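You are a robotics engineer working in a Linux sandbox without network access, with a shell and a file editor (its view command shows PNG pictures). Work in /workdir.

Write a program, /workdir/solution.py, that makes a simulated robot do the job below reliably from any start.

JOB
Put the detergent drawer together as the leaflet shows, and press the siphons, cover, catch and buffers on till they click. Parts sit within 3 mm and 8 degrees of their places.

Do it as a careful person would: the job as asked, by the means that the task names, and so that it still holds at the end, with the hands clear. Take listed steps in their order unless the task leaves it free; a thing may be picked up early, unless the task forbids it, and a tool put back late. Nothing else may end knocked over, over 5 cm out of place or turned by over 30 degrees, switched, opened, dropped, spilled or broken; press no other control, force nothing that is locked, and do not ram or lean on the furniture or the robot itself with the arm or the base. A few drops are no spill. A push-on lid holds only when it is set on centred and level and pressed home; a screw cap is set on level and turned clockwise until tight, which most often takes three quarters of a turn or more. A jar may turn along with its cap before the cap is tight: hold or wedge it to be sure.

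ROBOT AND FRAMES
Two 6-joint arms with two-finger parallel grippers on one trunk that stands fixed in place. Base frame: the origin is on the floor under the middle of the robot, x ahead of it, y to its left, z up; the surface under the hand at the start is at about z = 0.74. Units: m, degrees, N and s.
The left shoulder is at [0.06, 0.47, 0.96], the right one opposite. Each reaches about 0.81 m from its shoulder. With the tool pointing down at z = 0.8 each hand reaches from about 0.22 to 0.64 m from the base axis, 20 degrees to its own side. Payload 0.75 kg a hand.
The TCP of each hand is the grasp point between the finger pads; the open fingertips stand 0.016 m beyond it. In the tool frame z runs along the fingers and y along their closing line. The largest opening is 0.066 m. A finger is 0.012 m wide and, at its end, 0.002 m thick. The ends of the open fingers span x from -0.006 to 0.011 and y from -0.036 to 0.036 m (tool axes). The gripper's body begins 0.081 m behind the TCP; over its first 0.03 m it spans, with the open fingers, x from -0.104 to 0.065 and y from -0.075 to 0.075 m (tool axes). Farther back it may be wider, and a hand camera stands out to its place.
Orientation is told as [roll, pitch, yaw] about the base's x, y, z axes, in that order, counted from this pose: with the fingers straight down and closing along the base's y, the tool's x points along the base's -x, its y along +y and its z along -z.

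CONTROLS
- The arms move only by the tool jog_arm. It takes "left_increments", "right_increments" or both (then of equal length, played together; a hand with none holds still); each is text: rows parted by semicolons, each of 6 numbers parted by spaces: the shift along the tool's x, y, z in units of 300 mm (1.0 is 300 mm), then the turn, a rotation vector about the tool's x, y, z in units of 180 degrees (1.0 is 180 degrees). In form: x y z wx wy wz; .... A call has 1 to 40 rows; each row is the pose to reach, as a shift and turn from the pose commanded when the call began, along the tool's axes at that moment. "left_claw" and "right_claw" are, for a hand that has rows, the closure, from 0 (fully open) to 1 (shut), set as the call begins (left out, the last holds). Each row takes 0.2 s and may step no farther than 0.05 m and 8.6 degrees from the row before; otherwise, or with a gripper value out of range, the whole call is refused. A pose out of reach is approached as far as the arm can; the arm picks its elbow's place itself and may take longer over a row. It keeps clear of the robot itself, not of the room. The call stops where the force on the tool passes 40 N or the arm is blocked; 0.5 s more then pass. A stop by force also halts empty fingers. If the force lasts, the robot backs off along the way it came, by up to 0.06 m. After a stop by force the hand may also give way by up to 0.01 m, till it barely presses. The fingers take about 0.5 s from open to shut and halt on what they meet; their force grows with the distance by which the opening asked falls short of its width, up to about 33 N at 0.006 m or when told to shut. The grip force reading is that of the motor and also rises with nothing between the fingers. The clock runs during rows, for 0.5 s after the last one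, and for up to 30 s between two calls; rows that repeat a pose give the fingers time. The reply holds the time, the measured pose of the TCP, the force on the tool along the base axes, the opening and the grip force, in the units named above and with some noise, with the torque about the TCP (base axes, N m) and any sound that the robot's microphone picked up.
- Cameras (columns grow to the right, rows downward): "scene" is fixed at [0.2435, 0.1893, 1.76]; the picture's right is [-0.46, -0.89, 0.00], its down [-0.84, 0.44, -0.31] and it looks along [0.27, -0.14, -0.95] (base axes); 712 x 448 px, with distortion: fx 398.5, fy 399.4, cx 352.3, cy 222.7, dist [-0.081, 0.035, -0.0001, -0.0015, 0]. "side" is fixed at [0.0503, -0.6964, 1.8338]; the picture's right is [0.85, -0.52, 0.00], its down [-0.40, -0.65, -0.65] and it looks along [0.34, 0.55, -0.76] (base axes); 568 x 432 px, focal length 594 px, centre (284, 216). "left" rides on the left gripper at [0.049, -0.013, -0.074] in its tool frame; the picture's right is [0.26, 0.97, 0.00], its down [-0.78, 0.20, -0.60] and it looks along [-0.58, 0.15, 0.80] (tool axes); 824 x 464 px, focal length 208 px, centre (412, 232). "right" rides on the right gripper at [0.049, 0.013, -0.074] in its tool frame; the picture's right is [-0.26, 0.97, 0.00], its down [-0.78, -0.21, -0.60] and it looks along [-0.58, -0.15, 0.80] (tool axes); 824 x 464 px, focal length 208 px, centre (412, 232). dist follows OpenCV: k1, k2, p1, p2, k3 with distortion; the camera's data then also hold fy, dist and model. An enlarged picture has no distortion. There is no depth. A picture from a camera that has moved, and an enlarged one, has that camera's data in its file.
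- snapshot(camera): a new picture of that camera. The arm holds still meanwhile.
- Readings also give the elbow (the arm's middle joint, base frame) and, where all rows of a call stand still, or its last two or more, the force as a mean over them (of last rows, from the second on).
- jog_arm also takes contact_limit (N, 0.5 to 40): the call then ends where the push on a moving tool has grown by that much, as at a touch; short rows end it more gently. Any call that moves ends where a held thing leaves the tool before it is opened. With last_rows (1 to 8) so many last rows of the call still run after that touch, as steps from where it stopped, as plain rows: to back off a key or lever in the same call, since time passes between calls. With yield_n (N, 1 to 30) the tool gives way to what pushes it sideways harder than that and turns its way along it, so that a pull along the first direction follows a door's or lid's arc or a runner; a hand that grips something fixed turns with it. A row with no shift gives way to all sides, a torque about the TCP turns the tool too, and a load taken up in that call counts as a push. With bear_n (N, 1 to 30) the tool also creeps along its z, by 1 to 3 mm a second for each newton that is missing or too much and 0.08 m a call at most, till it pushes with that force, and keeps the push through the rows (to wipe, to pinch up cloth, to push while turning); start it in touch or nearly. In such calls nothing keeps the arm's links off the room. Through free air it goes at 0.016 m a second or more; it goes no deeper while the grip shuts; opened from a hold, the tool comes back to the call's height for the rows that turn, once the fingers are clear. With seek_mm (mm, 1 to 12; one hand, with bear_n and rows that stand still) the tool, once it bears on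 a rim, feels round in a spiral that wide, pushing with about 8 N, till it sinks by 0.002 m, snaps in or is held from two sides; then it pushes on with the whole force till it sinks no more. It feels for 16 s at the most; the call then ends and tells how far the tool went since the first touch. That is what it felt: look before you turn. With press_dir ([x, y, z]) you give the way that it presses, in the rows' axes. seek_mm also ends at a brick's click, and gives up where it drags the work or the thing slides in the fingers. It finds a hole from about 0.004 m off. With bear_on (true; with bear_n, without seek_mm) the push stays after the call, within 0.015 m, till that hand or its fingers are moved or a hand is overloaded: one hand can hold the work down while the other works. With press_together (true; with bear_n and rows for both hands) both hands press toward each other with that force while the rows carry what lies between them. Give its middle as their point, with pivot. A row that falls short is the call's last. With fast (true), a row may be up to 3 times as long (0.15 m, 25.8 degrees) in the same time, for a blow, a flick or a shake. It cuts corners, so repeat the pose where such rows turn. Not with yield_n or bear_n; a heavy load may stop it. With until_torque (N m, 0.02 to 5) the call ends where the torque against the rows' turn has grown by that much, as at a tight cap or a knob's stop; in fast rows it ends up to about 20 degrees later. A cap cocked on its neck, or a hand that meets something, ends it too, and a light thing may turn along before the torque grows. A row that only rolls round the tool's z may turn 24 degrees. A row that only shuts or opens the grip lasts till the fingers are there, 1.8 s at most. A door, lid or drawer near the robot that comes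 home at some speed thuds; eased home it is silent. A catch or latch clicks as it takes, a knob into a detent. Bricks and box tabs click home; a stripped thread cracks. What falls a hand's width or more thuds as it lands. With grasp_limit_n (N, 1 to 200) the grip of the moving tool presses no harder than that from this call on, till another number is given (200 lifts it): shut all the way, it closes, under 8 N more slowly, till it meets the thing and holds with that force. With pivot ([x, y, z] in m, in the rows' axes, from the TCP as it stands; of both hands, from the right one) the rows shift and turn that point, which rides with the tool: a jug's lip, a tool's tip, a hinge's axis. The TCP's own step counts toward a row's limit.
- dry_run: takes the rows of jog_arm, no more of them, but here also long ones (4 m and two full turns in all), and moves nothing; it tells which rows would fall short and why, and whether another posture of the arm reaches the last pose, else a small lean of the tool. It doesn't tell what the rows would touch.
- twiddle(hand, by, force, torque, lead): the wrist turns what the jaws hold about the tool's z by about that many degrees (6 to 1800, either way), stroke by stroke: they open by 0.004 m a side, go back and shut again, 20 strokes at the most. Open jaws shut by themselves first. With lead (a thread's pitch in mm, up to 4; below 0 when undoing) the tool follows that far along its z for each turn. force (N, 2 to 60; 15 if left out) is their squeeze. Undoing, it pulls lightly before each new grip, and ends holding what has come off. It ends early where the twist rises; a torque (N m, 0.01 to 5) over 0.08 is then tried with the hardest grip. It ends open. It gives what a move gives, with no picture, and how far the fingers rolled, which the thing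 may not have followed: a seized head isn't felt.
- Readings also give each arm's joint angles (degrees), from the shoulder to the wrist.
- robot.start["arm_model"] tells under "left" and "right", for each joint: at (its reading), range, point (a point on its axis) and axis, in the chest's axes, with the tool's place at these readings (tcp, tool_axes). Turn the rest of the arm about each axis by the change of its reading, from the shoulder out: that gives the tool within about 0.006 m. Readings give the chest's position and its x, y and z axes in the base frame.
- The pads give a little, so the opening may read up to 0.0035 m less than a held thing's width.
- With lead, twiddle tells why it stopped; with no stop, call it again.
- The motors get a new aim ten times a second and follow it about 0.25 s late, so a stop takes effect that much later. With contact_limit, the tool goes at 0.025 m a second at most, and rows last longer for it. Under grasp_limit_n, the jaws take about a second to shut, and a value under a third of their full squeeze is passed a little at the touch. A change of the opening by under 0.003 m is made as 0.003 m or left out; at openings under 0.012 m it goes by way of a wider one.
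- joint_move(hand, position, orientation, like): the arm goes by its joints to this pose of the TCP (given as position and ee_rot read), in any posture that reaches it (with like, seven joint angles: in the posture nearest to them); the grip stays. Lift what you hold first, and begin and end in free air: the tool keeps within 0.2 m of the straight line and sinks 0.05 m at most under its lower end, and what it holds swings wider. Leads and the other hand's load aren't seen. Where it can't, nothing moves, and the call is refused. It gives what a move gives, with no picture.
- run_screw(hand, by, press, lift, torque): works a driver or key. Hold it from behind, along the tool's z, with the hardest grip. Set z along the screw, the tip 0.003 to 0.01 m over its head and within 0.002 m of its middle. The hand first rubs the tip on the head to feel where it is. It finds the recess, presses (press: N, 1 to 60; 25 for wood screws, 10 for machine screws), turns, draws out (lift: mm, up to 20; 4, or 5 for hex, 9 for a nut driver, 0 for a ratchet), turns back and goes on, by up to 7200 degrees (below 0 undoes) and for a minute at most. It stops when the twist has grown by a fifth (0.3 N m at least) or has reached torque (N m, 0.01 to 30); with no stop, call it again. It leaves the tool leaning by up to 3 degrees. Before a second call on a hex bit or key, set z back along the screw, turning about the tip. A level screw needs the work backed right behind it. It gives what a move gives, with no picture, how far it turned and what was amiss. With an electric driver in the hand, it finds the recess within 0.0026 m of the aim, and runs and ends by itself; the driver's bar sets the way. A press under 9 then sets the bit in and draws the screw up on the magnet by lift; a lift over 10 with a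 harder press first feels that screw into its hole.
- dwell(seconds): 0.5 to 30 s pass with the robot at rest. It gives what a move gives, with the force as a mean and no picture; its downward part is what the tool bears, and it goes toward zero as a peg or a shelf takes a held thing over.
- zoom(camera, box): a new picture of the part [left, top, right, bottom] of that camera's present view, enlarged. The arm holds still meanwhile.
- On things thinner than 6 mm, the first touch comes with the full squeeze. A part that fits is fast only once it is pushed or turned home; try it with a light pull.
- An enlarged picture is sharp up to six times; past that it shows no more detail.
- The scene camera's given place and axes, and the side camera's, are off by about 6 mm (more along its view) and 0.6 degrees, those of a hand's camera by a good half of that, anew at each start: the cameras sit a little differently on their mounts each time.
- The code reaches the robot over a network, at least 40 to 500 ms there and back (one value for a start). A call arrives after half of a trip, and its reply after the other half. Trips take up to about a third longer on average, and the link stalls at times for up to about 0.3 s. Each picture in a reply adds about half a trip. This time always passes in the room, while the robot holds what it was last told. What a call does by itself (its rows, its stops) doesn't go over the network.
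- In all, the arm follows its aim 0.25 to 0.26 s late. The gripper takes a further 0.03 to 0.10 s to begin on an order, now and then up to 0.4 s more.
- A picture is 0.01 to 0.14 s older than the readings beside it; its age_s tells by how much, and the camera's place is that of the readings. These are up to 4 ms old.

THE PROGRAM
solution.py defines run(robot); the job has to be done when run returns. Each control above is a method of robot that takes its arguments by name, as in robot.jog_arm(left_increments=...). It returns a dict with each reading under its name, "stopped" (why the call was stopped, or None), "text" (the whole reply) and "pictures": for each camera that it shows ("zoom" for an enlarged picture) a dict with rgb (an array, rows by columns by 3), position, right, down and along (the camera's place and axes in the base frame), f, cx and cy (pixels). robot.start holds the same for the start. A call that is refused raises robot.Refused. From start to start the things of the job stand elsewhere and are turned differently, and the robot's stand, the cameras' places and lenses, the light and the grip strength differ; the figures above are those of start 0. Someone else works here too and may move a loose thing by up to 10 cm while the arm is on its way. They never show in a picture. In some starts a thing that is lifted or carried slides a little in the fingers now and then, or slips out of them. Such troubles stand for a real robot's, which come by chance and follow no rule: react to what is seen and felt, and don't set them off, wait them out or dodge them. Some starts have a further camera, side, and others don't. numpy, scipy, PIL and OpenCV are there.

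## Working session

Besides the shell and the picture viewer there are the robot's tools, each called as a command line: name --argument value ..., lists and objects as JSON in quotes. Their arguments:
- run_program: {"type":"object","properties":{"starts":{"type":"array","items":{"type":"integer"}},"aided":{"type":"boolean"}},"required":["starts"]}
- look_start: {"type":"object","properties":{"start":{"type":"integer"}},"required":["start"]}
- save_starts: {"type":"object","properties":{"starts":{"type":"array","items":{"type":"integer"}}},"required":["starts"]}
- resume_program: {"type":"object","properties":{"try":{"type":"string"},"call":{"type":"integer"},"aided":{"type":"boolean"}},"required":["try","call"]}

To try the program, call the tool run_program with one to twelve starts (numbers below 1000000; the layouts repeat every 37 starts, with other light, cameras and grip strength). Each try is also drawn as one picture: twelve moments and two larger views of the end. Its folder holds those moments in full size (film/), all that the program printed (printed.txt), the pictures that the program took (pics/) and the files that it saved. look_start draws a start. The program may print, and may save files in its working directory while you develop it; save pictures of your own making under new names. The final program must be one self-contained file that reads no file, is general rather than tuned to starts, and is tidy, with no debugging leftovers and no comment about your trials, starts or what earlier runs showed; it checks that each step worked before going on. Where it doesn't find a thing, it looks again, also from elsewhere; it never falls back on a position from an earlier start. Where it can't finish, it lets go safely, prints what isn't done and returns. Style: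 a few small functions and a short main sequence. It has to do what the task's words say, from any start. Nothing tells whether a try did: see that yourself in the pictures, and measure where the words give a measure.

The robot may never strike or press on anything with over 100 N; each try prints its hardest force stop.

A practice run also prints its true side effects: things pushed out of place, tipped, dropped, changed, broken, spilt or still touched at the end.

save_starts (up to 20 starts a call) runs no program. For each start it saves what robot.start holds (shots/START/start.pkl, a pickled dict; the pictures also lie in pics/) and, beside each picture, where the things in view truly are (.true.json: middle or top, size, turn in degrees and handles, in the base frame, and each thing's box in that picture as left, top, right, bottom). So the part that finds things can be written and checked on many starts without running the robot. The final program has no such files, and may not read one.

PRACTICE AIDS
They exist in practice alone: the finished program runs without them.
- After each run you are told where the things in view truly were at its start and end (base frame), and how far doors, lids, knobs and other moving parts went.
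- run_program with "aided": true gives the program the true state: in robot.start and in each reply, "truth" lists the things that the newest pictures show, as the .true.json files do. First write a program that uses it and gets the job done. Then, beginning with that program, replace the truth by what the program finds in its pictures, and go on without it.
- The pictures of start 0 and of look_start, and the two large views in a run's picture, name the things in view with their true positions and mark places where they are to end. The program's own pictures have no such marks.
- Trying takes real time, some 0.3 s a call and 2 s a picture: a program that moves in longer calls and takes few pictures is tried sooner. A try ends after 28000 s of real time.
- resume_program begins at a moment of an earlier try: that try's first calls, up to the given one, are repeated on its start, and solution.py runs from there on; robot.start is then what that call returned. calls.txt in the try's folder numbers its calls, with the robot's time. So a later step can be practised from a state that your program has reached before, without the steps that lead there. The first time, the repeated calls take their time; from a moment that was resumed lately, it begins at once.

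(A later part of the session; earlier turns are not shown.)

```bash
cd /workdir && cat src/30_things* src/40_survey*
```

```text
# ---------------------------------------------------------------- the things of the job (mm)

GREY, WHITE, DARK, BLACK = (140, 143, 146), (228, 228, 224), (48, 50, 53), (28, 28, 28)
PINK, BLUE, GREEN, YELLOW = (225, 100, 155), (65, 145, 220), (80, 185, 105), (220, 190, 50)
ORANGE, STEEL, TEAL, WOOD = (245, 140, 50), (125, 129, 134), (25, 70, 72), (150, 112, 72)
TABLE = 0.74
SIDES = (-1, 1)


class Thing:
    """Something on the table. Its origin lies in its underside, which rests base mm above the table.

    Its main colour shows in patches up to patchy mm apart. Its carrier is the thing or the arm that bears it.
    """

    def __init__(self, name, solids, grips=(), turns=1, base=0, patchy=4):
        self.name, self.solids, self.grips, self.turns = name, solids, grips, turns
        self.base, self.patchy = base * MM, patchy * MM
        self.corners = np.concatenate([solid.corners for solid in solids])
        self.radius = np.linalg.norm(self.corners[:, :2], axis=1).max()
        self.height = self.corners[:, 2].max()
        self.pose = self.carrier = None


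class Part(Thing):
    """A thing with a seat (x, y, z, yaw) in the drawer, whose guides it meets at the height entry.

    turns is the number of its turns about z that look alike, 0 if it is round.
    A grip is (x, y, z) of the pinch, the yaw of the closing line, and the width there.
    """

    def __init__(self, name, solids, turns, seat, entry, grips, clicks=False, early=0, **looks):
        super().__init__(name, solids, grips, turns, **looks)
        self.seat = pose(np.array(seat[:3]) * MM, rot(seat[3] * DEG * Z))
        self.entry, self.clicks, self.early = (entry - seat[2]) * MM, clicks, early * MM
        self.top = np.array([*np.array(grips[0][:2]) * MM, self.height])
        self.done = False


def rib(middle, span, bottom, top, across=False):
    """A guide rib with a roof-like top, thin along x (or along y, if across)."""
    section = [(middle + side * half, z) for side in SIDES for half, z in ((1.75, bottom), (1.75, top - 1.5), (0.55, top))]
    return Solid([(v, u, z) if across else (u, v, z) for u, z in section for v in span], WHITE)


def post(x, y, radius, bottom, top, chamfer, colour=WHITE):
    return lathe(x, y, [(radius, bottom), (radius, top - chamfer[1]), (radius - chamfer[0], top)], colour)


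def drawer_shape():
    """x points to the drawer's rear, y to its far side."""
    solids = [box((-115, 115), (-70, 70), (0, 4), WHITE), box((-138, -114), (-60, 60), (0, 4.3), WHITE),
              box((114, 141), (-64, 64), (31.4, 35.8), WHITE),
              post(-62, 0, 4.3, 4, 38, (1.1, 2), PINK), post(84, 0, 4.3, 4, 38, (1.1, 2), BLUE),
              post(48, 0, 3.5, 4, 60, (0.9, 1.5))]
    for s in SIDES:
        solids += [box((-115, 115), (s * 70, s * 67.4), (0, 50), WHITE), box((s * 115, s * 112.4), (-70, 70), (0, 50), WHITE),
                   post(-128, s * 45, 4, 4.3, 43.5, (2.2, 3.5)), rib(73 + s * 31.4, (61, 67.4), 4, 48)]
        solids += [rib(-s * 20 + t * 4.1, (s * 61, s * 67.4), 4, 48) for t in SIDES]
        solids += [rib(t * 20 + u * 4.1, (s * 106, s * 112.4), 4, 48, True) for t in SIDES for u in SIDES]
    solids += [post(128, y, 3.5, 35.8, 46, (0.9, 1.6)) for y in (-50, 0, 50)]
    return solids + [box((x - 1.8, x + 1.8), (s * 35, s * 53), (4, 4.1), (100, 105, 112))
                     for x, s in ((-66, 1), (-53.7, -1), (-46.3, -1))]


def holder_shape(half, slots, clips):
    """A board with slots along x, each between pairs of clips."""
    return [box((-half[0], half[0]), (-half[1], half[1]), (0, 5), WOOD)] + [
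        box(clip, (slot + s * 2.45, slot + s * 7), (1, 16), WOOD) for slot in slots for clip in clips for s in SIDES]


def divider(name, y, yaw):
    solids = [box((-111.5, 111.5), (-2, 2), (0, 46), WHITE)] + [rib(20 + s * 4.15, (-7, 0), 0, 43.5) for s in SIDES]
    grips = [(x, 0, 38, 90, 4) for x in (0, -20, -40, 45, -60, 62)]
    return Part(name, solids, 1, (0, y, 4, yaw), 48, grips, base=5)


def gate(name, colour, x, y):
    solids = [box((-22, 22), (-2, 2), (0, 46), colour), box((-10, 10), (-2, 2), (45, 62), colour)]
    return Part(name, solids, 2, (x, y, 4, 90), 48, [(0, 0, 57, 90, 4), (0, 0, 58.5, 0, 20)], base=5)


def siphon(name, colour, x):
    return Part(name, [post(0, 0, 8, 0, 40, (1.2, 2), colour)], 0, (x, 0, 4, 0), 38, [(0, 0, 35, 0, 16)], clicks=True, early=12)


def buffer(name, y):
    return Part(name, [post(0, 0, 9, 0, 16, (1.5, 3), BLACK)], 0, (128, y, 36, 0), 46, [(0, 0, 11.5, 0, 18)], clicks=True)


def parts_in_order():
    """The parts in the order of the leaflet."""
    cover = [box((-38, 38), (-22, 22), (0, 2.5), BLUE), box((-26, -10), (-8, 8), (1, 18), BLUE)]
    sieve = [box((-29, 29), (-21.5, 21.5), (0, 43), STEEL), box((-4, 4), (-18, 18), (2, 61), STEEL),
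             box((-25.8, 25.8), (-18.3, 18.3), (2, 43.05), DARK)]
    front = [box((-11, 11), (-84, 84), (0, 60), WHITE), box((-21, -11), (-40, 40), (39, 47), TEAL),
             box((-11.2, -10), (-66, 66), (12, 30), TEAL)]
    catch = [box((-10, 10), (-14, 14), (0, 11), ORANGE), box((-10, 10), (-14, 14), (10, 17), ORANGE, fillet=1.5)]
    return [divider('far divider', 20, 180), divider('near divider', -20, 0),
            gate('green gate', GREEN, 20, -44.5), gate('yellow baffle', YELLOW, -20, 44.5),
            siphon('pink siphon', PINK, -62), siphon('blue siphon', BLUE, 84),
            Part('cover', cover, 1, (66, 0, 50, 0), 60, [(-18, 0, 14, yaw, 16) for yaw in (0, 90)], clicks=True),
            Part('sieve', sieve, 2, (73, 44.5, 4, 0), 50, [(0, 0, 56, 0, 8)], patchy=16),
            buffer('far buffer', 50), buffer('near buffer', -50),
            Part('catch', catch, 2, (128, 0, 36, 0), 46, [(0, 0, 12, 90, 28)], clicks=True),
            Part('front', front, 1, (-128, 0, 4, 0), 44, [(0, y, 58, 0, 22) for y in (0, -20, 20, -40, 40)])]


class World:
    """All things, each with the pose at which it was last seen."""

    def __init__(self):
        self.drawer = Thing('drawer', drawer_shape(), [(x, -68.7, 44, 90, 2.6) for x in (-5, -25, -45, 45, -65)], base=3, patchy=14)
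        self.mat = Thing('mat', [box((-164.7, 164.7), (-94.7, 94.7), (0, 3), DARK)], turns=2)
        self.holders = [Thing('divider holder', holder_shape((90, 45), (-24, 24), ((-84, -66), (66, 84))), turns=2, patchy=36),
                        Thing('gate holder', holder_shape((28, 45), (-24, 24), ((-15, 15),)), turns=2, patchy=24)]
        self.leaflet = Thing('leaflet', [Solid([(x, y, z) for x, z in ((0, 0), (135, 290), (170, 0)) for y in (-210, 210)], WHITE)])
        self.parts = parts_in_order()
        self.things = [self.leaflet, self.drawer, self.mat] + self.holders + self.parts

    def others(self, left_out=None):
        """Solids and poses of the things whose places are known."""
        return [(t.solids, t.pose) for t in self.things if t.pose is not None and t is not left_out]

    def supposing(self, thing, T):
        """Solids and poses of the other things, if this one were at T with the parts that it bears."""
        return [(t.solids, T @ inv(thing.pose) @ t.pose if t.carrier is thing else t.pose)
                for t in self.things if t.pose is not None and t is not thing]

    def put(self, thing, T):
        """Note a thing's new pose; the parts that it bears go with it."""
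        for part in self.parts:
            if part.carrier is thing:
                part.pose = T @ inv(thing.pose) @ part.pose
        thing.pose = T

# ---------------------------------------------------------------- finding things with the scene camera

AREA = (0.26, 0.98), (-0.62, 0.62)
STRIPS = (-0.52, 0.54), (-0.6, -0.1), (-0.25, 0.25), (0.1, 0.6)
KINDS = {GREY: 0, WHITE: 1, STEEL: 2, DARK: 2, BLACK: 2, TEAL: 2, WOOD: 3, ORANGE: 3, YELLOW: 4, GREEN: 5, PINK: 6, BLUE: 7}
SHADES = {GREY: (0.68, 0.85, 1.05), WHITE: (0.8, 1.1), STEEL: (0.5,), WOOD: (0.5, 0.7, 0.9), YELLOW: (0.55, 0.75, 1)}


def grid(xs, ys, step, height=TABLE):
    return np.stack(np.meshgrid(np.arange(*xs, step), np.arange(*ys, step), [height], indexing='ij'), -1)[:, :, 0]


def spread_of(shift, turn):
    """A spread along the axes, from mm and degrees."""
    return np.diag(np.r_[np.multiply(shift, MM), np.multiply(turn, DEG)])


def kinds_of(rgb):
    """The kinds of the nearest known colours, on a table that looks GREY; hue counts for more than shade."""
    def tones(colours):
        logs = np.log(np.asarray(colours) + 8.0)
        return logs - 0.65 * logs.mean(-1, keepdims=True)

    samples, kinds = zip(*[(np.multiply(colour, shade) + gloss, kind) for colour, kind in KINDS.items()
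                           for shade in SHADES.get(colour, (0.6, 0.85))
                           for gloss in ((0, 45) if np.ptp(colour) > 100 and shade > 0.75 else (0,))])
    return np.array(kinds, np.uint8)[cKDTree(tones(samples)).query(tones(rgb))[1]]


def middle(polygon):
    moments = cv2.moments(polygon)
    return np.array([moments['m10'], moments['m01']], np.float32) / max(moments['m00'], 1e-9)


class TopView:
    """A view of the table laid out flat (x down, y to the right), sorted into kinds of colour."""
    STEP = 1.5 * MM

    def __init__(self, view):
        self.eye, points = view.pose[:3, 3], grid(*AREA, self.STEP)
        pixels = view.project(points)
        rgb, seen = np.maximum(view.colours(pixels), 1), view.inside(pixels)
        x, y = points[..., 0], points[..., 1]
        terms = np.stack([x ** i * y ** j for i in range(3) for j in range(4 - i)], -1)
        bare = seen & (x > 0.3) & (x < 0.8) & (abs(y) < 0.55)
        light = np.median(rgb[bare], axis=0)
        for tolerance in (0.2, 0.12, 0.08, 0.06):
            use = bare & (abs(np.log(rgb / light)).max(-1) < tolerance)
            light = np.exp(terms @ np.linalg.lstsq(terms[use][::7], np.log(rgb[use][::7]), rcond=None)[0])
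        self.first, self.kinds = points[0, 0], kinds_of(rgb / light * GREY) * seen

    def place(self, cells):
        return self.first + np.insert(np.asarray(cells, float)[..., ::-1], 2, 0, axis=-1) * self.STEP

    def outline(self, corners):
        """The polygon of cells that these corner points hide from the camera."""
        rays = corners - self.eye
        shadow = self.eye + rays * (TABLE - self.eye[2]) / rays[:, 2:]
        return cv2.convexHull(((shadow - self.first)[:, 1::-1] / self.STEP).astype(np.float32))

    def erase(self, thing, wholly=False):
        """Rub out what a thing that has been found accounts for."""
        for solid in thing.solids:
            polygon, covered = np.rint(self.outline(apply(thing.pose, solid.corners))).astype(np.int32), np.zeros_like(self.kinds)
            cv2.polylines(cv2.fillConvexPoly(covered, polygon, 1), [polygon], True, 1, 5)
            self.kinds[(covered > 0) & (wholly | (self.kinds == KINDS.get(tuple(solid.colour))))] = 0

    def blobs(self, thing):
        """Outlines of the patches that have the thing's main colour, with gaps of up to thing.patchy closed."""
        size = int(thing.patchy / self.STEP) | 1
        mask = (self.kinds == KINDS[tuple(thing.solids[0].colour)]).astype(np.uint8)
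        mask = cv2.morphologyEx(mask, cv2.MORPH_CLOSE, cv2.getStructuringElement(cv2.MORPH_ELLIPSE, (size, size)))
        return cv2.findContours(mask, cv2.RETR_EXTERNAL, cv2.CHAIN_APPROX_NONE)[0]

    def candidates(self, thing, rest):
        """For each patch, how well the outline of the thing at rest covers it at best, and at what pose."""
        corners = apply(rest, thing.corners[ConvexHull(thing.corners).vertices])
        found = []
        for blob in self.blobs(thing):
            patch = cv2.convexHull(blob).astype(np.float32)
            area, centre = cv2.contourArea(patch), self.place(middle(patch))
            tries = []
            for yaw in np.arange(0, 180, 3) * DEG if area > 8 else ():
                polygon = self.outline(corners @ rot(-yaw * Z) + centre)
                shift, own = middle(patch) - middle(polygon), cv2.contourArea(polygon)
                common = cv2.intersectConvexConvex(patch, polygon + shift)[0]
                tries.append((common / (area + own - common), pose(self.place(middle(patch) + shift), rot(yaw * Z)) @ rest))
            found += sorted(tries, key=lambda pair: -pair[0])[:1]
        return found

    def leaflet_pose(self, leaflet):
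        """The pose of the leaflet, from the near edge of the largest white patch."""
        edge = self.place(max(self.blobs(leaflet), key=cv2.contourArea)[:, 0])
        votes = []
        for yaw in np.arange(-30, 30, 0.5) * DEG:
            depth = edge @ rot(yaw * Z)[:, 0]
            front = depth < np.median(depth)
            counts, bounds = np.histogram(depth[front], np.arange(0, 1.2, 0.004))
            votes.append((counts.max(), yaw, bounds[counts.argmax()] + 0.002))
        _, yaw, foot = max(votes)
        local = edge @ rot(yaw * Z)
        along = local[abs(local[:, 0] - foot) < 0.004, 1]
        return pose(rot(yaw * Z) @ [foot, np.median(along), TABLE], rot(yaw * Z))


def enlarged(robot, camera, eye_pose, points, most):
    """A view of these points by the named camera, which is at eye_pose, enlarged at most so many times."""
    lens = robot.start['pictures'][camera]
    local = apply(inv(eye_pose), points)
    flat = local[:, :2] / np.maximum(local[:, 2:], 0.01)
    squares = np.minimum((flat ** 2).sum(1, keepdims=True), 1.5)
    k1, k2 = lens.get('dist', (0, 0))[:2]
    pixels = [lens['cx'], lens['cy']] + lens['f'] * flat * (1 + k1 * squares + k2 * squares ** 2)
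    size = np.array(lens['rgb'].shape[1::-1])
    low, high = np.clip(pixels.min(0), 0, size), np.clip(pixels.max(0), 0, size)
    span = size * np.clip(((high - low) / size).max(), 1 / most, 1)
    corner = np.clip((low + high - span) / 2, 0, size - span)
    return View(robot.zoom(camera=camera, box=[int(v) for v in (*corner, *(corner + span))])['pictures']['zoom'], eye_pose)


def around(thing, T, margin):
    """The corners of a box round the thing."""
    bounds = np.c_[thing.corners.min(0) - [margin, margin, 0], thing.corners.max(0) + [margin, margin, 0]]
    return apply(T, list(itertools.product(*bounds)))


class Scene:
    """The fixed camera, which finds things on the table."""

    def __init__(self, robot, world):
        self.robot, self.world = robot, world
        self.eye = View(robot.start['pictures']['scene']).pose

    def view(self, points):
        return enlarged(self.robot, 'scene', self.eye, points, 6)

    def guesses(self, thing, T):
        """The poses to try for a thing that seems to be at T, and the holder that it stands in, if any."""
        carrier = None
        for holder in self.world.holders if thing in self.world.parts and thing.base else ():
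            for y in (-0.024, 0.024) if holder.pose is not None else ():
                slot = holder.pose @ pose((0, y, thing.base))
                if np.linalg.norm(slot[:3, 3] - T[:3, 3]) < 0.022:
                    T, carrier = slot, holder
        if thing in self.world.parts and carrier is None:
            T = shifted(T, -thing.base * Z)
        sides = np.ptp(thing.corners, axis=0)[:2]
        quarters = range(0, 4 // thing.turns, 1 if sides.max() < 1.5 * sides.min() else 2) if thing.turns else (0,)
        return [nudged(T, np.r_[0, 0, 0, k * np.pi / 2 * Z]) for k in quarters], carrier

    def measure(self, thing, guesses, height=0.7, tilt=0):
        """The best fit of the thing near these poses, in an enlarged picture."""
        view = self.view(around(thing, guesses[0], 0.025))
        spread = spread_of((6, 6, height), (tilt, tilt, min(8, 0.005 / thing.radius / DEG) * (thing.turns > 0)))
        fits = [Fit([view], thing.solids, guess, spread, self.world.supposing(thing, guess), spacing=4) for guess in guesses]
        return max(fits, key=lambda fit: fit.score * fit.count)

    def search(self, thing, top, **freedom):
        """Find the thing among the patches of the top view; tell whether that worked."""
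        for overlap, T in sorted(top.candidates(thing, pose(thing.base * Z)), key=lambda pair: -pair[0])[:3]:
            guesses, carrier = self.guesses(thing, T)
            fit = self.measure(thing, guesses, **freedom)
            if overlap > 0.15 and fit.score > 0.4:
                self.world.put(thing, fit.pose)
                thing.carrier = carrier
                top.erase(thing)
                return True
        return False

    def top_view(self, ys=STRIPS[0]):
        """The table between these y, without the leaflet."""
        top, leaflet = TopView(self.view([(x, y, TABLE) for x in (0.28, 0.82) for y in ys])), self.world.leaflet
        if leaflet.pose is not None:
            top.erase(leaflet, wholly=True)
        return top

    def find_drawer(self, height=2, tilt=1):
        if not any(self.search(self.world.drawer, self.top_view(ys), height=height, tilt=tilt) for ys in STRIPS):
            raise Trouble('the drawer is not to be seen')

    def level(self):
        """Correct the camera's pose, so that the drawer lies level at its known height; then find the leaflet."""
        drawer, leaflet = self.world.drawer, self.world.leaflet
        self.find_drawer(height=12, tilt=0.6)
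        level = pose([*drawer.pose[:2, 3], TABLE + drawer.base], rot(yaw_of(drawer.pose) * Z))
        self.eye, drawer.pose, leaflet.pose = level @ inv(drawer.pose) @ self.eye, level, None
        top = self.top_view()
        top.erase(drawer)
        leaflet.pose = top.leaflet_pose(leaflet)

    def survey(self):
        """Find all that lies outside the drawer anew, looking closer for what does not show at first."""
        world = self.world
        by_size = sorted(world.parts, key=lambda part: -np.ptp(part.corners, axis=0).prod())
        missing = [world.mat] * (world.mat.pose is None) + world.holders + [p for p in by_size if p.carrier is not world.drawer]
        for thing in missing:
            thing.pose = thing.carrier = None
        for ys in STRIPS:
            top = self.top_view(ys)
            for thing in world.things:
                if thing.pose is not None:
                    top.erase(thing)
            for thing in missing:
                self.search(thing, top)
            missing = [thing for thing in missing if thing.pose is None]
            if not missing:
                break
```

```bash
cd /workdir && cat src/50_arm* src/60_plan*
```

```text
# ---------------------------------------------------------------- the arms

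UPPER_ARM, FOREARM, HAND = np.array([0.05955, 0, 0.3]), 0.3, 0.1997
LIMITS = np.radians([[-170, -95, 27, -165, 12, -170], [170, 68.5, 165, 165, 120, 170]])
SLACK = np.radians([4, 1.5, 4, 4, 4, 4])
STIFFNESS = np.array([43, 265, 227, 10, 37, 10.4])
SAG = np.radians([0, 0.155, 0.113, 0, 0, 0])            # of the joints, for each N m of their load
RUB = np.radians([0, 0.06, 0, 0, 0, 0])                 # their play in friction, for each N m
JITTER = np.radians([0.05, 0.15, 0.3, 0.1, 0.2, 0.1])   # by how much the motors miss an aim
DOWN = np.diag([-1.0, 1, -1])
WIDEST = 0.066


def about_y(angle):
    c, s = np.cos(angle), np.sin(angle)
    return np.array([[c, 0, s], [0, 1, 0], [-s, 0, c]])


def about_z(angle):
    c, s = np.cos(angle), np.sin(angle)
    return np.array([[c, -s, 0], [s, c, 0], [0, 0, 1]])


def chain(q):
    """The tool's pose from the shoulder, and each joint's axis and a point on it."""
    waist = about_z(q[0])
    fore = waist @ about_y(q[1] + q[2])
    rolled = fore @ about_z(q[3])
    tool = rolled @ about_y(q[4]) @ about_z(q[5])
    elbow = waist @ about_y(q[1]) @ UPPER_ARM
    wrist = elbow + FOREARM * fore[:, 2]
    axes = np.array([Z, waist[:, 1], waist[:, 1], fore[:, 2], rolled[:, 1], tool[:, 2]])
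    return pose(wrist + HAND * tool[:, 2], tool), axes, np.array([0 * Z, 0 * Z, elbow, wrist, wrist, wrist])


def joints_of(T):
    """The joint angles for a pose of the tool from the shoulder; out of reach the elbow is straight."""
    wrist = T[:3, 3] - HAND * T[:3, 2]
    upper, crank = np.linalg.norm(UPPER_ARM), np.arctan2(UPPER_ARM[0], UPPER_ARM[2])
    bend = np.arccos(np.clip((wrist @ wrist - upper ** 2 - FOREARM ** 2) / (2 * upper * FOREARM), -1, 1))
    lean = np.arctan2(np.hypot(*wrist[:2]), wrist[2]) - np.arctan2(FOREARM * np.sin(bend), upper + FOREARM * np.cos(bend))
    waist = np.arctan2(wrist[1], wrist[0])
    M = (about_z(waist) @ about_y(lean + bend)).T @ T[:3, :3]
    return np.array([waist, lean - crank, bend + crank, np.arctan2(M[1, 2], M[0, 2]), np.arccos(np.clip(M[2, 2], -1, 1)),
                     np.arctan2(M[2, 1], -M[2, 0])])


def gravity(q):
    """The torques of the arm's own weight."""
    T, axes, points = chain(q)
    centres = np.array([points[2] / 2, (points[2] + points[3]) / 2, points[3] + 0.08 * T[:3, 2]])
    weights = np.array([7.8, 6.9, 8.8]) * (np.arange(6)[:, None] < [2, 4, 6])
    levers = weights @ centres - weights.sum(1)[:, None] * points
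    return levers[:, 0] * axes[:, 1] - levers[:, 1] * axes[:, 0]


def reaches(q, slack=0):
    """Whether the joints are within their limits, widened by a share of the slack that those leave."""
    return (q > LIMITS[0] - slack * SLACK).all() and (q < LIMITS[1] + slack * SLACK).all()


def rows_for(a, b):
    step = gap(chain(b)[0], chain(a)[0])
    return int(max(np.linalg.norm(step[:3]) / 0.044, np.linalg.norm(step[3:]) / (7.4 * DEG))) + 1


class Kinematics:
    """Where the tool truly is for the joint readings: offsets and sag of the joints, nudges of tool and base."""
    SPREAD = np.r_[[0.04] * 6, 1e-6, 0.005, 0.005, 0.01, 0.01, 1e-6, [0.0007] * 3, [0.005] * 3, 0.01, 0.01, 0.003, [0.004] * 3]

    def __init__(self, shoulder, errors):
        self.errors = errors
        self.offsets, self.sag, tool, base = (errors * self.SPREAD).reshape(4, 6)
        self.base, self.tip = nudged(pose(shoulder), base), nudged(np.eye(4), tool)

    def tool(self, q):
        return self.base @ chain(q + self.offsets + self.sag * gravity(q))[0] @ self.tip

    def joints(self, T, rounds=3):
        q = true = joints_of(inv(self.base) @ T @ inv(self.tip)) - self.offsets
        for _ in range(rounds):
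            q = true - self.sag * gravity(q)
        return q


def fingers(opening):
    half = opening / 2 / MM
    corners = [(x, half + y, z) for xs, ys, z in (((-2, 8), (0, 1.6), 16), ((-18.6, 16.9), (4.5, 22.5), -30))
               for x in xs for y in ys]
    return [Solid(np.multiply(corners, (1, side, 1)), BLACK, sharp=False) for side in SIDES]


def knuckles(opening):
    """The fingers' roots, with some room to spare."""
    half = opening / 2 / MM
    corners = [(x, half + y, z) for xs, ys, z in (((-20, 18), (4, 24), -29), ((-31, 32), (5, 32), -51), ((-24, 24), (0, 36), -76))
               for x in xs for y in ys]
    return [Solid(np.multiply(corners, (1, side, 1)), BLACK) for side in SIDES]


PALM = [box((-42, 25), (-81, 81), (-106, -69), BLACK), box((33, 67), (-31, 31), (-95, -62), BLACK),
        box((-45, 45), (-50, 50), (-190, -100), BLACK),
        Solid([(x, y, z) for x, z in ((-60, -118), (-107, -89), (-122, -125), (-74, -147)) for y in (-32, 32)], BLACK)]


class Arm:
    """One arm. It keeps the aim of its motors, and learns how far the joints trail that aim.

    grip is the pose of the held thing from the tool; post is that of the camera while it watches the other hand.
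    """

    def __init__(self, robot, side):
        self.robot, self.side, start = robot, side, robot.start
        self.shoulder = np.add(start['chest position'], start['arm_model'][side]['point'][1])
        self.model = Kinematics(self.shoulder, np.zeros(24))
        self.bias, self.friction = np.radians([[0, 0, 0, 0, 0.14, 0], [0.08, 0.4, 0.43, 0.14, 0.25, 0.13]])
        self.clicks, self.held, self.grip, self.width, self.other, self.post = 0, None, None, 0, None, None
        self.read(start)
        self.aim, self.mount = self.q, inv(self.tool) @ View(start['pictures'][side]).pose
        self.outward = np.sign(self.shoulder[1])
        self.rest = joints_of(pose((0.18, 0.08 * self.outward, 0.09), DOWN))

    @property
    def tool(self):
        return self.model.tool(self.q)

    def read(self, reply):
        turn = Rotation.from_euler('xyz', reply[f'{self.side}_ee_rot'], degrees=True).as_matrix() @ DOWN
        self.q = joints_of(pose(reply[f'{self.side}_position'] - self.shoulder, turn))
        self.opening, self.reply = reply[f'{self.side}_gripper_width'], reply
        self.clicks += 'snap' in reply['text']

    def start(self):
        """Go to the place of rest; from then on the aim of the motors is known."""
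        self.read(self.robot.joint_move(hand=self.side, position=list(self.shoulder + chain(self.rest)[0][:3, 3]),
                                        orientation=[0, 0, 0]))
        self.aim = self.rest

    def play(self, aims, **options):
        """Send the motors through these aims, one a row unless that is too long a step."""
        aims = [q for a, b in zip([self.aim] + aims, aims) for q in np.linspace(a, b, rows_for(a, b) + 1)[1:]]
        for first in range(0, len(aims), 24):
            back = inv(chain(self.aim)[0])
            steps = [back @ chain(q)[0] for q in aims[first:first + 24]]
            rows = ';'.join(' '.join(f'{v:.6f}' for v in (*T[:3, 3] / 0.3, *rotvec(T[:3, :3]) / np.pi)) for T in steps)
            self.read(self.robot.jog_arm(**{f'{self.side}_increments': rows}, **options))
            self.aim = aims[first:first + 24][-1]
            if self.reply['stopped']:
                self.aim = self.q
                raise Trouble(f'the {self.side} arm stopped: {self.reply["stopped"]}')

    def aim_for(self, q, ways=0):
        """The aim at which the joints come to rest at q, when they have moved these ways."""
        load = gravity(q)
        return q - SAG * load - self.bias + (self.friction + RUB * abs(load)) * np.clip(ways / JITTER, -1, 1)

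    def follow(self, path, free=True):
        """Take the joints along the path; what they miss its end by in free air is learnt from."""
        self.post = None
        ways = path - np.r_[[self.q] * 3, path][:len(path)]
        aims = [self.aim_for(q, way) for q, way in zip(path, ways)]
        self.play(aims + aims[-1:] * (1 + (len(path) > 4)))
        miss = free * (abs(ways[-1]) > JITTER) * np.clip(self.q - path[-1], -3 * JITTER, 3 * JITTER)
        self.bias += 0.1 * miss
        self.friction = np.maximum(self.friction - 0.07 * miss * np.sign(ways[-1]), 0)

    def move(self, goal, step=0.012, free=True):
        """Move the tool straight to the goal."""
        way = gap(goal, self.tool)
        count = int(max(np.linalg.norm(way[:3]) / step, np.linalg.norm(way[3:]) / (3 * DEG))) + 1
        path = np.array([self.model.joints(nudged(goal, way * (k / count - 1))) for k in range(1, count + 1)])
        if not reaches(path, 1):
            raise Trouble(f'the {self.side} arm does not reach')
        self.follow(path, free)

    def settle(self, goal, tolerance, point=(0, 0, 0), tries=4):
        """Move to the goal until this point of the tool is within the tolerance of it, sideways above all."""
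        for _ in range(tries):
            self.move(goal)
            if np.linalg.norm((apply(self.tool, point) - apply(goal, point)) * [1, 1, 0.6]) < tolerance:
                return

    def push(self, point, force):
        """Push with this point of the tool, by the springs of the joints."""
        T, axes, points = chain(self.q)
        bends = np.cross(axes, apply(T, point) - points) @ force / STIFFNESS
        aim = self.aim_for(self.q, bends) + bends
        self.play([(self.aim + aim) / 2, aim, aim])

    def relax(self):
        """Aim at where the arm is, so that it pushes on nothing."""
        self.push((0, 0, 0), 0 * Z)

    def open_to(self, opening):
        self.play([self.aim] * 4, **{f'{self.side}_claw': float(np.clip(1 - opening / WIDEST, 0, 1))})

    def view(self, points=None, most=3):
        """A view from the hand's camera: all of it, or enlarged round the points."""
        eye = self.tool @ self.mount
        if points is None:
            return View(self.robot.snapshot(camera=self.side)['pictures'][self.side], eye)
        return enlarged(self.robot, self.side, eye, points, most)

    def hand(self):
        """The fingers, which are known exactly, and the rest of the hand, which is known roughly."""
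        return [(fingers(self.opening), self.tool)], [(knuckles(self.opening) + PALM, self.tool)]

    def load(self):
        return [(self.held.solids, self.tool @ self.grip)] if self.held else []

# ---------------------------------------------------------------- room for the hands

def skin(solids, spacing):
    """Points all over the solids' faces."""
    points = []
    for solid in solids:
        for a, b, c in solid.corners[ConvexHull(solid.corners).simplices]:
            count = int(max(np.linalg.norm([b - a, c - a, c - b], axis=1)) / spacing) + 1
            i, j = np.triu_indices(count + 1)
            points.append(a + np.outer(i, b - a) / count + np.outer(count - j, c - a) / count)
    points = np.concatenate(points)
    return points[np.unique(np.rint(points / spacing * 1.5), axis=0, return_index=True)[1]]


FINGER = np.r_[skin(fingers(0)[1:], 2.5 * MM), skin(knuckles(0)[1:], 6 * MM)]
BODY = skin(PALM, 10 * MM)


def hand_points(opening):
    finger = FINGER + opening / 2 * Y
    return np.r_[finger, finger * [1, -1, 1], BODY]


class Relief:
    """The height of what stands on the table, each thing grown sideways by the margin."""
    STEP, FIRST, SIZE = MM, np.array([0.1, -0.75]), np.array([950, 1500])

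    def __init__(self, things, margin):
        heights = np.full(self.SIZE, TABLE, np.float32)
        for solids, T in things:
            for solid in solids:
                cells = (apply(T, solid.corners)[:, :2] - self.FIRST) / self.STEP
                low, high = np.clip([cells.min(0), cells.max(0) + 2], 0, self.SIZE).astype(int)
                x, y = (self.FIRST[k] + self.STEP * np.arange(low[k], high[k]) for k in (0, 1))
                normals = solid.planes[:, :3] @ T[:3, :3].T
                room = normals @ T[:3, 3] - solid.planes[:, 3] + 0.5 * self.STEP * np.hypot(*normals.T[:2])
                levels = (room - x[:, None, None] * normals[:, 0] - y[:, None] * normals[:, 1]) / (normals[:, 2] + 1e-9)
                upward = normals[:, 2] + 1e-9 > 0
                top, bottom = levels[..., upward].min(-1), levels[..., ~upward].max(-1)
                window = heights[low[0]:high[0], low[1]:high[1]]
                np.maximum(window, np.where(top > bottom, top, 0), out=window, casting='unsafe')
        size = 2 * round(margin / self.STEP) + 1
        self.heights = cv2.dilate(heights, cv2.getStructuringElement(cv2.MORPH_ELLIPSE, (size, size)))

    def headroom(self, T, points):
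        """How far the points, at the pose T, are above everything."""
        points = apply(T, points)
        i, j = np.clip(np.rint((points[:, :2] - self.FIRST) / self.STEP).astype(int), 0, self.SIZE - 1).T
        return (points[:, 2] - self.heights[i, j]).min()


def travel(arm, world, goal):
    """Swing the arm to the joint angles of the goal, arching over whatever is in the way."""
    relief = Relief(world.others(), 12 * MM)
    points = hand_points(arm.opening)
    if arm.held:
        points = np.r_[points, apply(arm.grip, skin(arm.held.solids, 8 * MM))]
    ends = [relief.headroom(arm.model.tool(q), points) for q in (arm.q, goal)]
    for arch in np.radians([0, 4, 8, 14, 22, 32, 45]):
        def way(t):
            return arm.q + (goal - arm.q) * t + arch * np.sin(np.pi * t) ** 0.7 * np.array([0, -1, 1, 0, 0, 0])

        fine = np.linspace(0, 1 - 1e-9, 60)
        tools = [arm.model.tool(way(t)) for t in fine]
        wanted = np.minimum(0.025, np.minimum(ends[0] + 0.1 * fine, ends[1] + 0.1 * (1 - fine)) - 0.004)
        if all(relief.headroom(T, points) > least for T, least in zip(tools, wanted)):
            steps = np.array([gap(b, a) for a, b in zip(tools, tools[1:])])
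            rows = np.maximum(np.linalg.norm(steps[:, :3], axis=1) / 0.036, np.linalg.norm(steps[:, 3:], axis=1) / (6.5 * DEG))
            done = np.r_[0, np.cumsum(rows + 1e-9)]
            pace = np.r_[0.2, 0.5, 0.8, np.ones(int(done[-1])), 0.8, 0.5, 0.25, 0.1]
            return arm.follow(np.array([way(t) for t in np.interp(np.cumsum(pace) / pace.sum() * done[-1], done, fine)]))
    raise Trouble(f'the {arm.side} arm finds no free way')


# ---------------------------------------------------------------- choosing grasps

PINCH = np.array([2.5, 0, 8]) * MM
CLEAR = TABLE + 0.08
Plan = collections.namedtuple('Plan', 'cost arm grasp width start end')


def grasps(part):
    """Poses of the tool on the part, each with the width between the fingers and a cost."""
    for rank, (x, y, z, yaw, width) in enumerate(part.grips):
        for flip, lean in itertools.product((-90, 90), range(-48, 49, 4)):
            turn = about_z((yaw + flip) * DEG) @ about_y(lean * DEG) @ DOWN
            yield pose(np.array([x, y, z]) * MM - turn @ PINCH, turn), width * MM, abs(lean) / 10 + 0.5 * rank


def alike(part, T):
    """The poses in which the part looks as it does at T."""
    count = part.turns or 24
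    return [T @ pose(rotation=about_z(2 * np.pi * k / count)) for k in range(count)]


def opening_for(width, spare):
    return max(width + spare, 0.0135)


def raised(T, points):
    """T lifted till its points are clear of everything on the table."""
    return shifted(T, max(CLEAR - apply(T, points)[:, 2].min(), 0.03) * Z)


def strain(arm, relief, tool, points, rise):
    """How awkward it is to bring the tool straight down from rise above its pose; inf if it cannot be done."""
    q = arm.model.joints(tool, 1)
    if not reaches(np.array([q, arm.model.joints(shifted(tool, rise * Z), 1)]), 0.7 * bool(arm.held)):
        return np.inf
    if relief.headroom(tool, points) < 0.001:
        return np.inf
    _, shoulder, elbow, roll, pitch, twist = np.degrees(q)
    return (max(42 - elbow, 0) + max(shoulder - 62, 0) + max(25 - pitch, 0)) / 6 + abs(roll) / 60 + (twist / 110) ** 2


def easiest(arm, relief, poses, grasp, opening, lift=0):
    """The least strain for the tool at its grasp on any of the poses raised by lift, and that pose."""
    points = hand_points(opening)
    return min(((strain(arm, relief, shifted(T @ grasp, lift * Z), points, CLEAR - T[2, 3] - lift), T) for T in poses),
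               key=lambda pair: pair[0])


def relief_with(world, part, T):
    return Relief(world.supposing(part, T) + [(part.solids, T)], 2 * MM)


def plan_move(arms, world, part, start, end, early=0):
    """The easiest way for one of the arms to take the part at start and let it go early above end, or None."""
    here, there = relief_with(world, part, start), relief_with(world, part, shifted(end, early * Z))
    plans = []
    for arm, (grasp, width, cost) in itertools.product(arms, grasps(part)):
        taking, first = easiest(arm, here, alike(part, start)[:1 if part.turns else None], grasp, opening_for(width, 0.012))
        if taking < np.inf:
            leaving, last = easiest(arm, there, alike(part, end), grasp, opening_for(width, 0.007), early)
            if leaving < np.inf:
                plans.append(Plan(cost + taking + leaving, arm, grasp, width, first, last))
    return min(plans, key=lambda plan: plan.cost, default=None)


def plan_end(arm, world, part, end, early=0):
    """The pose like end at which the arm leaves the part best, as it holds it now, or None."""
    relief = Relief(world.others(part), 0)
    cost, T = easiest(arm, relief, alike(part, end), inv(arm.grip), opening_for(arm.width, 0.007), early)
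    return T if cost < np.inf else None
```

```bash
cd /workdir && cat src/70_calibrate* src/75_looking* src/90_main*
```

```text
# ---------------------------------------------------------------- calibrating an arm

def find_mount(arm):
    """Measure where the camera sits on the hand, from the outline of the fingers."""
    for opening in (0.04, 0.016):
        arm.open_to(opening)
        shape = fingers(arm.opening)
        view = arm.view(apply(arm.tool, np.concatenate([s.corners for s in shape])))
        fit = Fit([view], shape, arm.tool, spread_of([4 if opening > 0.03 else 1] * 3, [0.2] * 3), veil=arm.hand()[1])
        if fit.score > 0.5:
            arm.mount = inv(fit.pose) @ view.pose


def facing(arm, place, target, lean=0, roll=0, twist=0):
    """Joint angles with the tool at the place and its camera toward the target."""
    heading = np.arctan2(*(target - place)[1::-1]) + arm.outward * twist * DEG
    turn = about_z(heading) @ about_y(-lean * DEG) @ rot(arm.outward * roll * DEG * X) @ DOWN
    return np.clip(arm.model.joints(pose(place, turn)), LIMITS[0] + 5 * DEG, LIMITS[1] - 5 * DEG)


def lookouts(arm, target):
    """Joint angles from which the camera faces the target, in varied postures."""
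    bearing = np.arctan2(*(target - arm.shoulder)[1::-1])
    for swing, reach, height, *turns in ((0, 0.44, 0.2, 8, 0, 0), (-18, 0.52, 0.15, 25, 15, 20), (-3, 0.58, 0.14, 12, -20, -25),
                                         (15, 0.56, 0.15, 30, 0, 10), (28, 0.5, 0.17, 10, 20, -15), (8, 0.5, 0.13, -5, -10, 30)):
        place = arm.shoulder + about_z(bearing + arm.outward * swing * DEG) @ X * reach
        yield facing(arm, np.r_[place[:2], TABLE + height], target, *turns)


def locate(view, solids, T, shift, turn, others, veil):
    """Correct the view's pose by solids that lie at T; give the weights of that measure, or None if it fails."""
    carry = np.eye(6)
    carry[:3, 3:] = np.cross(T[:3, 3] - view.pose[:3, 3], np.eye(3))
    fit = Fit([view], solids, T, carry @ spread_of([shift] * 3, [turn] * 3), others, veil, spacing=3)
    if fit.score > 0.45:
        view.pose = T @ inv(fit.pose) @ view.pose
        doubt = np.linalg.inv(carry.T @ fit.information @ carry + np.eye(6)) + spread_of([0.5] * 3, [0.12] * 3) ** 2
        return np.linalg.cholesky(np.linalg.inv(doubt)).T
    return None


def sighting(arm, world, q, view, shift, turn):
    """The pose of the camera by the drawer and its mat in the view, and the weights of that measure."""
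    tool = arm.model.tool(q)
    view.pose, T = tool @ arm.mount, world.drawer.pose
    mat = [Solid(apply(inv(T) @ world.mat.pose, solid.corners) / MM, DARK) for solid in world.mat.solids]
    weights = locate(view, world.drawer.solids + mat, T, shift, turn, [], [(fingers(arm.opening) + knuckles(arm.opening), tool)])
    return None if weights is None else (q, view.pose, weights)


def learn(arm, sightings):
    """Fit the arm's errors to the sightings; give the number of sightings that agree."""
    def misses(errors):
        model = Kinematics(arm.shoulder, errors)
        return np.concatenate([errors] + [weights @ gap(seen, model.tool(q) @ arm.mount) for q, seen, weights in sightings])

    sightings = [s for s in sightings if s is not None]
    result = least_squares(misses, arm.model.errors, loss='soft_l1', f_scale=2, xtol=1e-3)
    arm.model = Kinematics(arm.shoulder, result.x)
    return (np.linalg.norm(result.fun[24:].reshape(-1, 6), axis=1) < 7).sum()


def calibrate(cell, arm):
    """Look at the drawer from several postures, and learn from that where the tool truly is."""
    world = cell.world
    find_mount(arm)
    arm.open_to(WIDEST)
    shots, sightings = [], []
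    for goal in lookouts(arm, world.drawer.pose[:3, 3]):
        travel(arm, world, goal)
        shots.append((arm.q, arm.view()))
        sightings.append(sighting(arm, world, *shots[-1], *((8, 2) if any(sightings) else (12, 3.5))))
        learn(arm, sightings)
    agreeing = learn(arm, [sighting(arm, world, *shot, 3, 0.7) for shot in shots])
    travel(arm, world, arm.rest)
    if agreeing < 4:
        raise Trouble(f'the {arm.side} arm could not be calibrated')

# ---------------------------------------------------------------- measuring with the hands' cameras

CARRIED, HOVERING, GUIDED = ((3, 3), (6, 8)), ((1, 1.5), (5, 7)), ((0.7, 2),)


def look_at(arm, world, thing, spread, view=None):
    """Measure the pose of a thing near the hand."""
    view = view or arm.view(around(thing, thing.pose, 0.02))
    exact, rough = arm.hand()
    for narrowing in (1, 0.5):
        fit = Fit([view], thing.solids, thing.pose, spread * narrowing, world.others(thing) + exact + arm.load(), rough, spacing=4)
        world.put(thing, fit.pose)
    if fit.score < 0.4 or fit.count < 12:
        raise Trouble(f'the {thing.name} is not where it was')


def take_post(watcher, world, target):
    """Bring the idle arm to where it sees the other hand's work from the side."""
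    watcher.open_to(WIDEST)
    travel(watcher, world, facing(watcher, target + [-0.19, 0.27 * watcher.outward, 0.2], target, lean=15))
    watcher.post = watcher.tool @ watcher.mount


def watch(watcher, world):
    """A view of the drawer by the arm at its post, with the camera's pose taken from the drawer itself."""
    drawer, worker = world.drawer, watcher.other
    corners = around(drawer, drawer.pose, 0.01)
    view = enlarged(watcher.robot, watcher.side, watcher.post, np.r_[corners, corners + 0.055 * Z], 6)
    veil = sum(watcher.hand() + worker.hand(), worker.load())
    for shift, turn in ((6, 1.2), (2, 0.4)):
        if locate(view, drawer.solids, drawer.pose, shift, turn, world.others(drawer), veil) is None:
            raise Trouble(f'the {watcher.side} arm does not see the drawer')
    watcher.post = view.pose
    return view


def holds(arm):
    return arm.held is not None and arm.opening > 0.4 * arm.width


def look_at_grip(arm, world, slides):
    """Measure how the held part sits between the fingers. slides are the (mm, degrees) that it may have moved there."""
    part, tool = arm.held, arm.tool
    if not holds(arm):
        raise Trouble(f'the {part.name} has slipped out')
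    T = tool @ arm.grip
    views, (exact, rough) = [arm.view(around(part, T, 0.012), 6)], arm.hand()
    if arm.other.post is not None:
        views.append(watch(arm.other, world))
        rough = sum(arm.other.hand(), rough)
    best = None
    for shift, turn in slides:
        sideways = 0.25 * min(shift, 2)
        spread = np.kron(np.eye(2), tool[:3, :3]) @ spread_of((shift, sideways, shift), (1.5 * sideways, turn, 3 * sideways))
        spread[:3, 3:] = np.cross(spread[3:, 3:].T, T[:3, 3] - apply(tool, PINCH)).T
        fit = Fit(views, part.solids, T, spread, world.others() + exact, rough, spacing=4)
        if best is None or fit.score > best.score + 0.06:
            best = fit
    if best.score < 0.25:
        raise Trouble(f'the {part.name} is not in the fingers as it should be')
    arm.grip = inv(tool) @ best.pose


def look_at_work(arm, world, slides):
    """Measure both the drawer and the part that the hand holds over it or in it."""
    look_at(arm, world, world.drawer, spread_of((2, 2, 1.5), (0.5, 0.5, 0.7)), arm.view())
    look_at_grip(arm, world, slides)

# ---------------------------------------------------------------- the job

class Cell:
    """The robot and what it knows."""

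    def __init__(self, robot):
        self.robot, self.world = robot, World()
        self.scene = Scene(robot, self.world)
        self.arms = left, right = [Arm(robot, side) for side in ('left', 'right')]
        left.other, right.other = right, left


def withdraw(cell):
    """Take both hands away from the work; only a part that is still held well comes along."""
    for arm in cell.arms:
        arm.relax()
        if arm.held is cell.world.drawer:
            let_go(arm, cell.world)
        elif arm.held and not holds(arm):
            arm.held.carrier, arm.held = None, None
        if arm.tool[2, 3] < CLEAR + 0.05:
            if not arm.held:
                arm.open_to(opening_for(arm.opening, 0.007))
            lift(arm, step=0.008, free=False)
    rest(cell)


def recover(cell):
    """Withdraw, and find everything anew."""
    withdraw(cell)
    cell.scene.find_drawer()
    if not any(arm.held for arm in cell.arms):
        cell.scene.survey()


def attempt(cell, step, *arguments, tries=5):
    """Do a step; after any trouble look again and go on with it."""
    for count in range(1, tries + 1):
        try:
            if count > 1:
                recover(cell)
            return step(cell, *arguments)
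        except (Trouble, cell.robot.Refused) as trouble:
            print(f'Trouble: {trouble}.')
            log('TROUBLE', trouble, traceback.format_exc().split('\n')[-4:-3])
            if count == tries:
                raise


def look_round(cell):
    for arm in cell.arms:
        arm.start()
    cell.scene.level()
    cell.scene.survey()
    if cell.world.mat.pose is None:
        raise Trouble('the mat is not to be seen')
```

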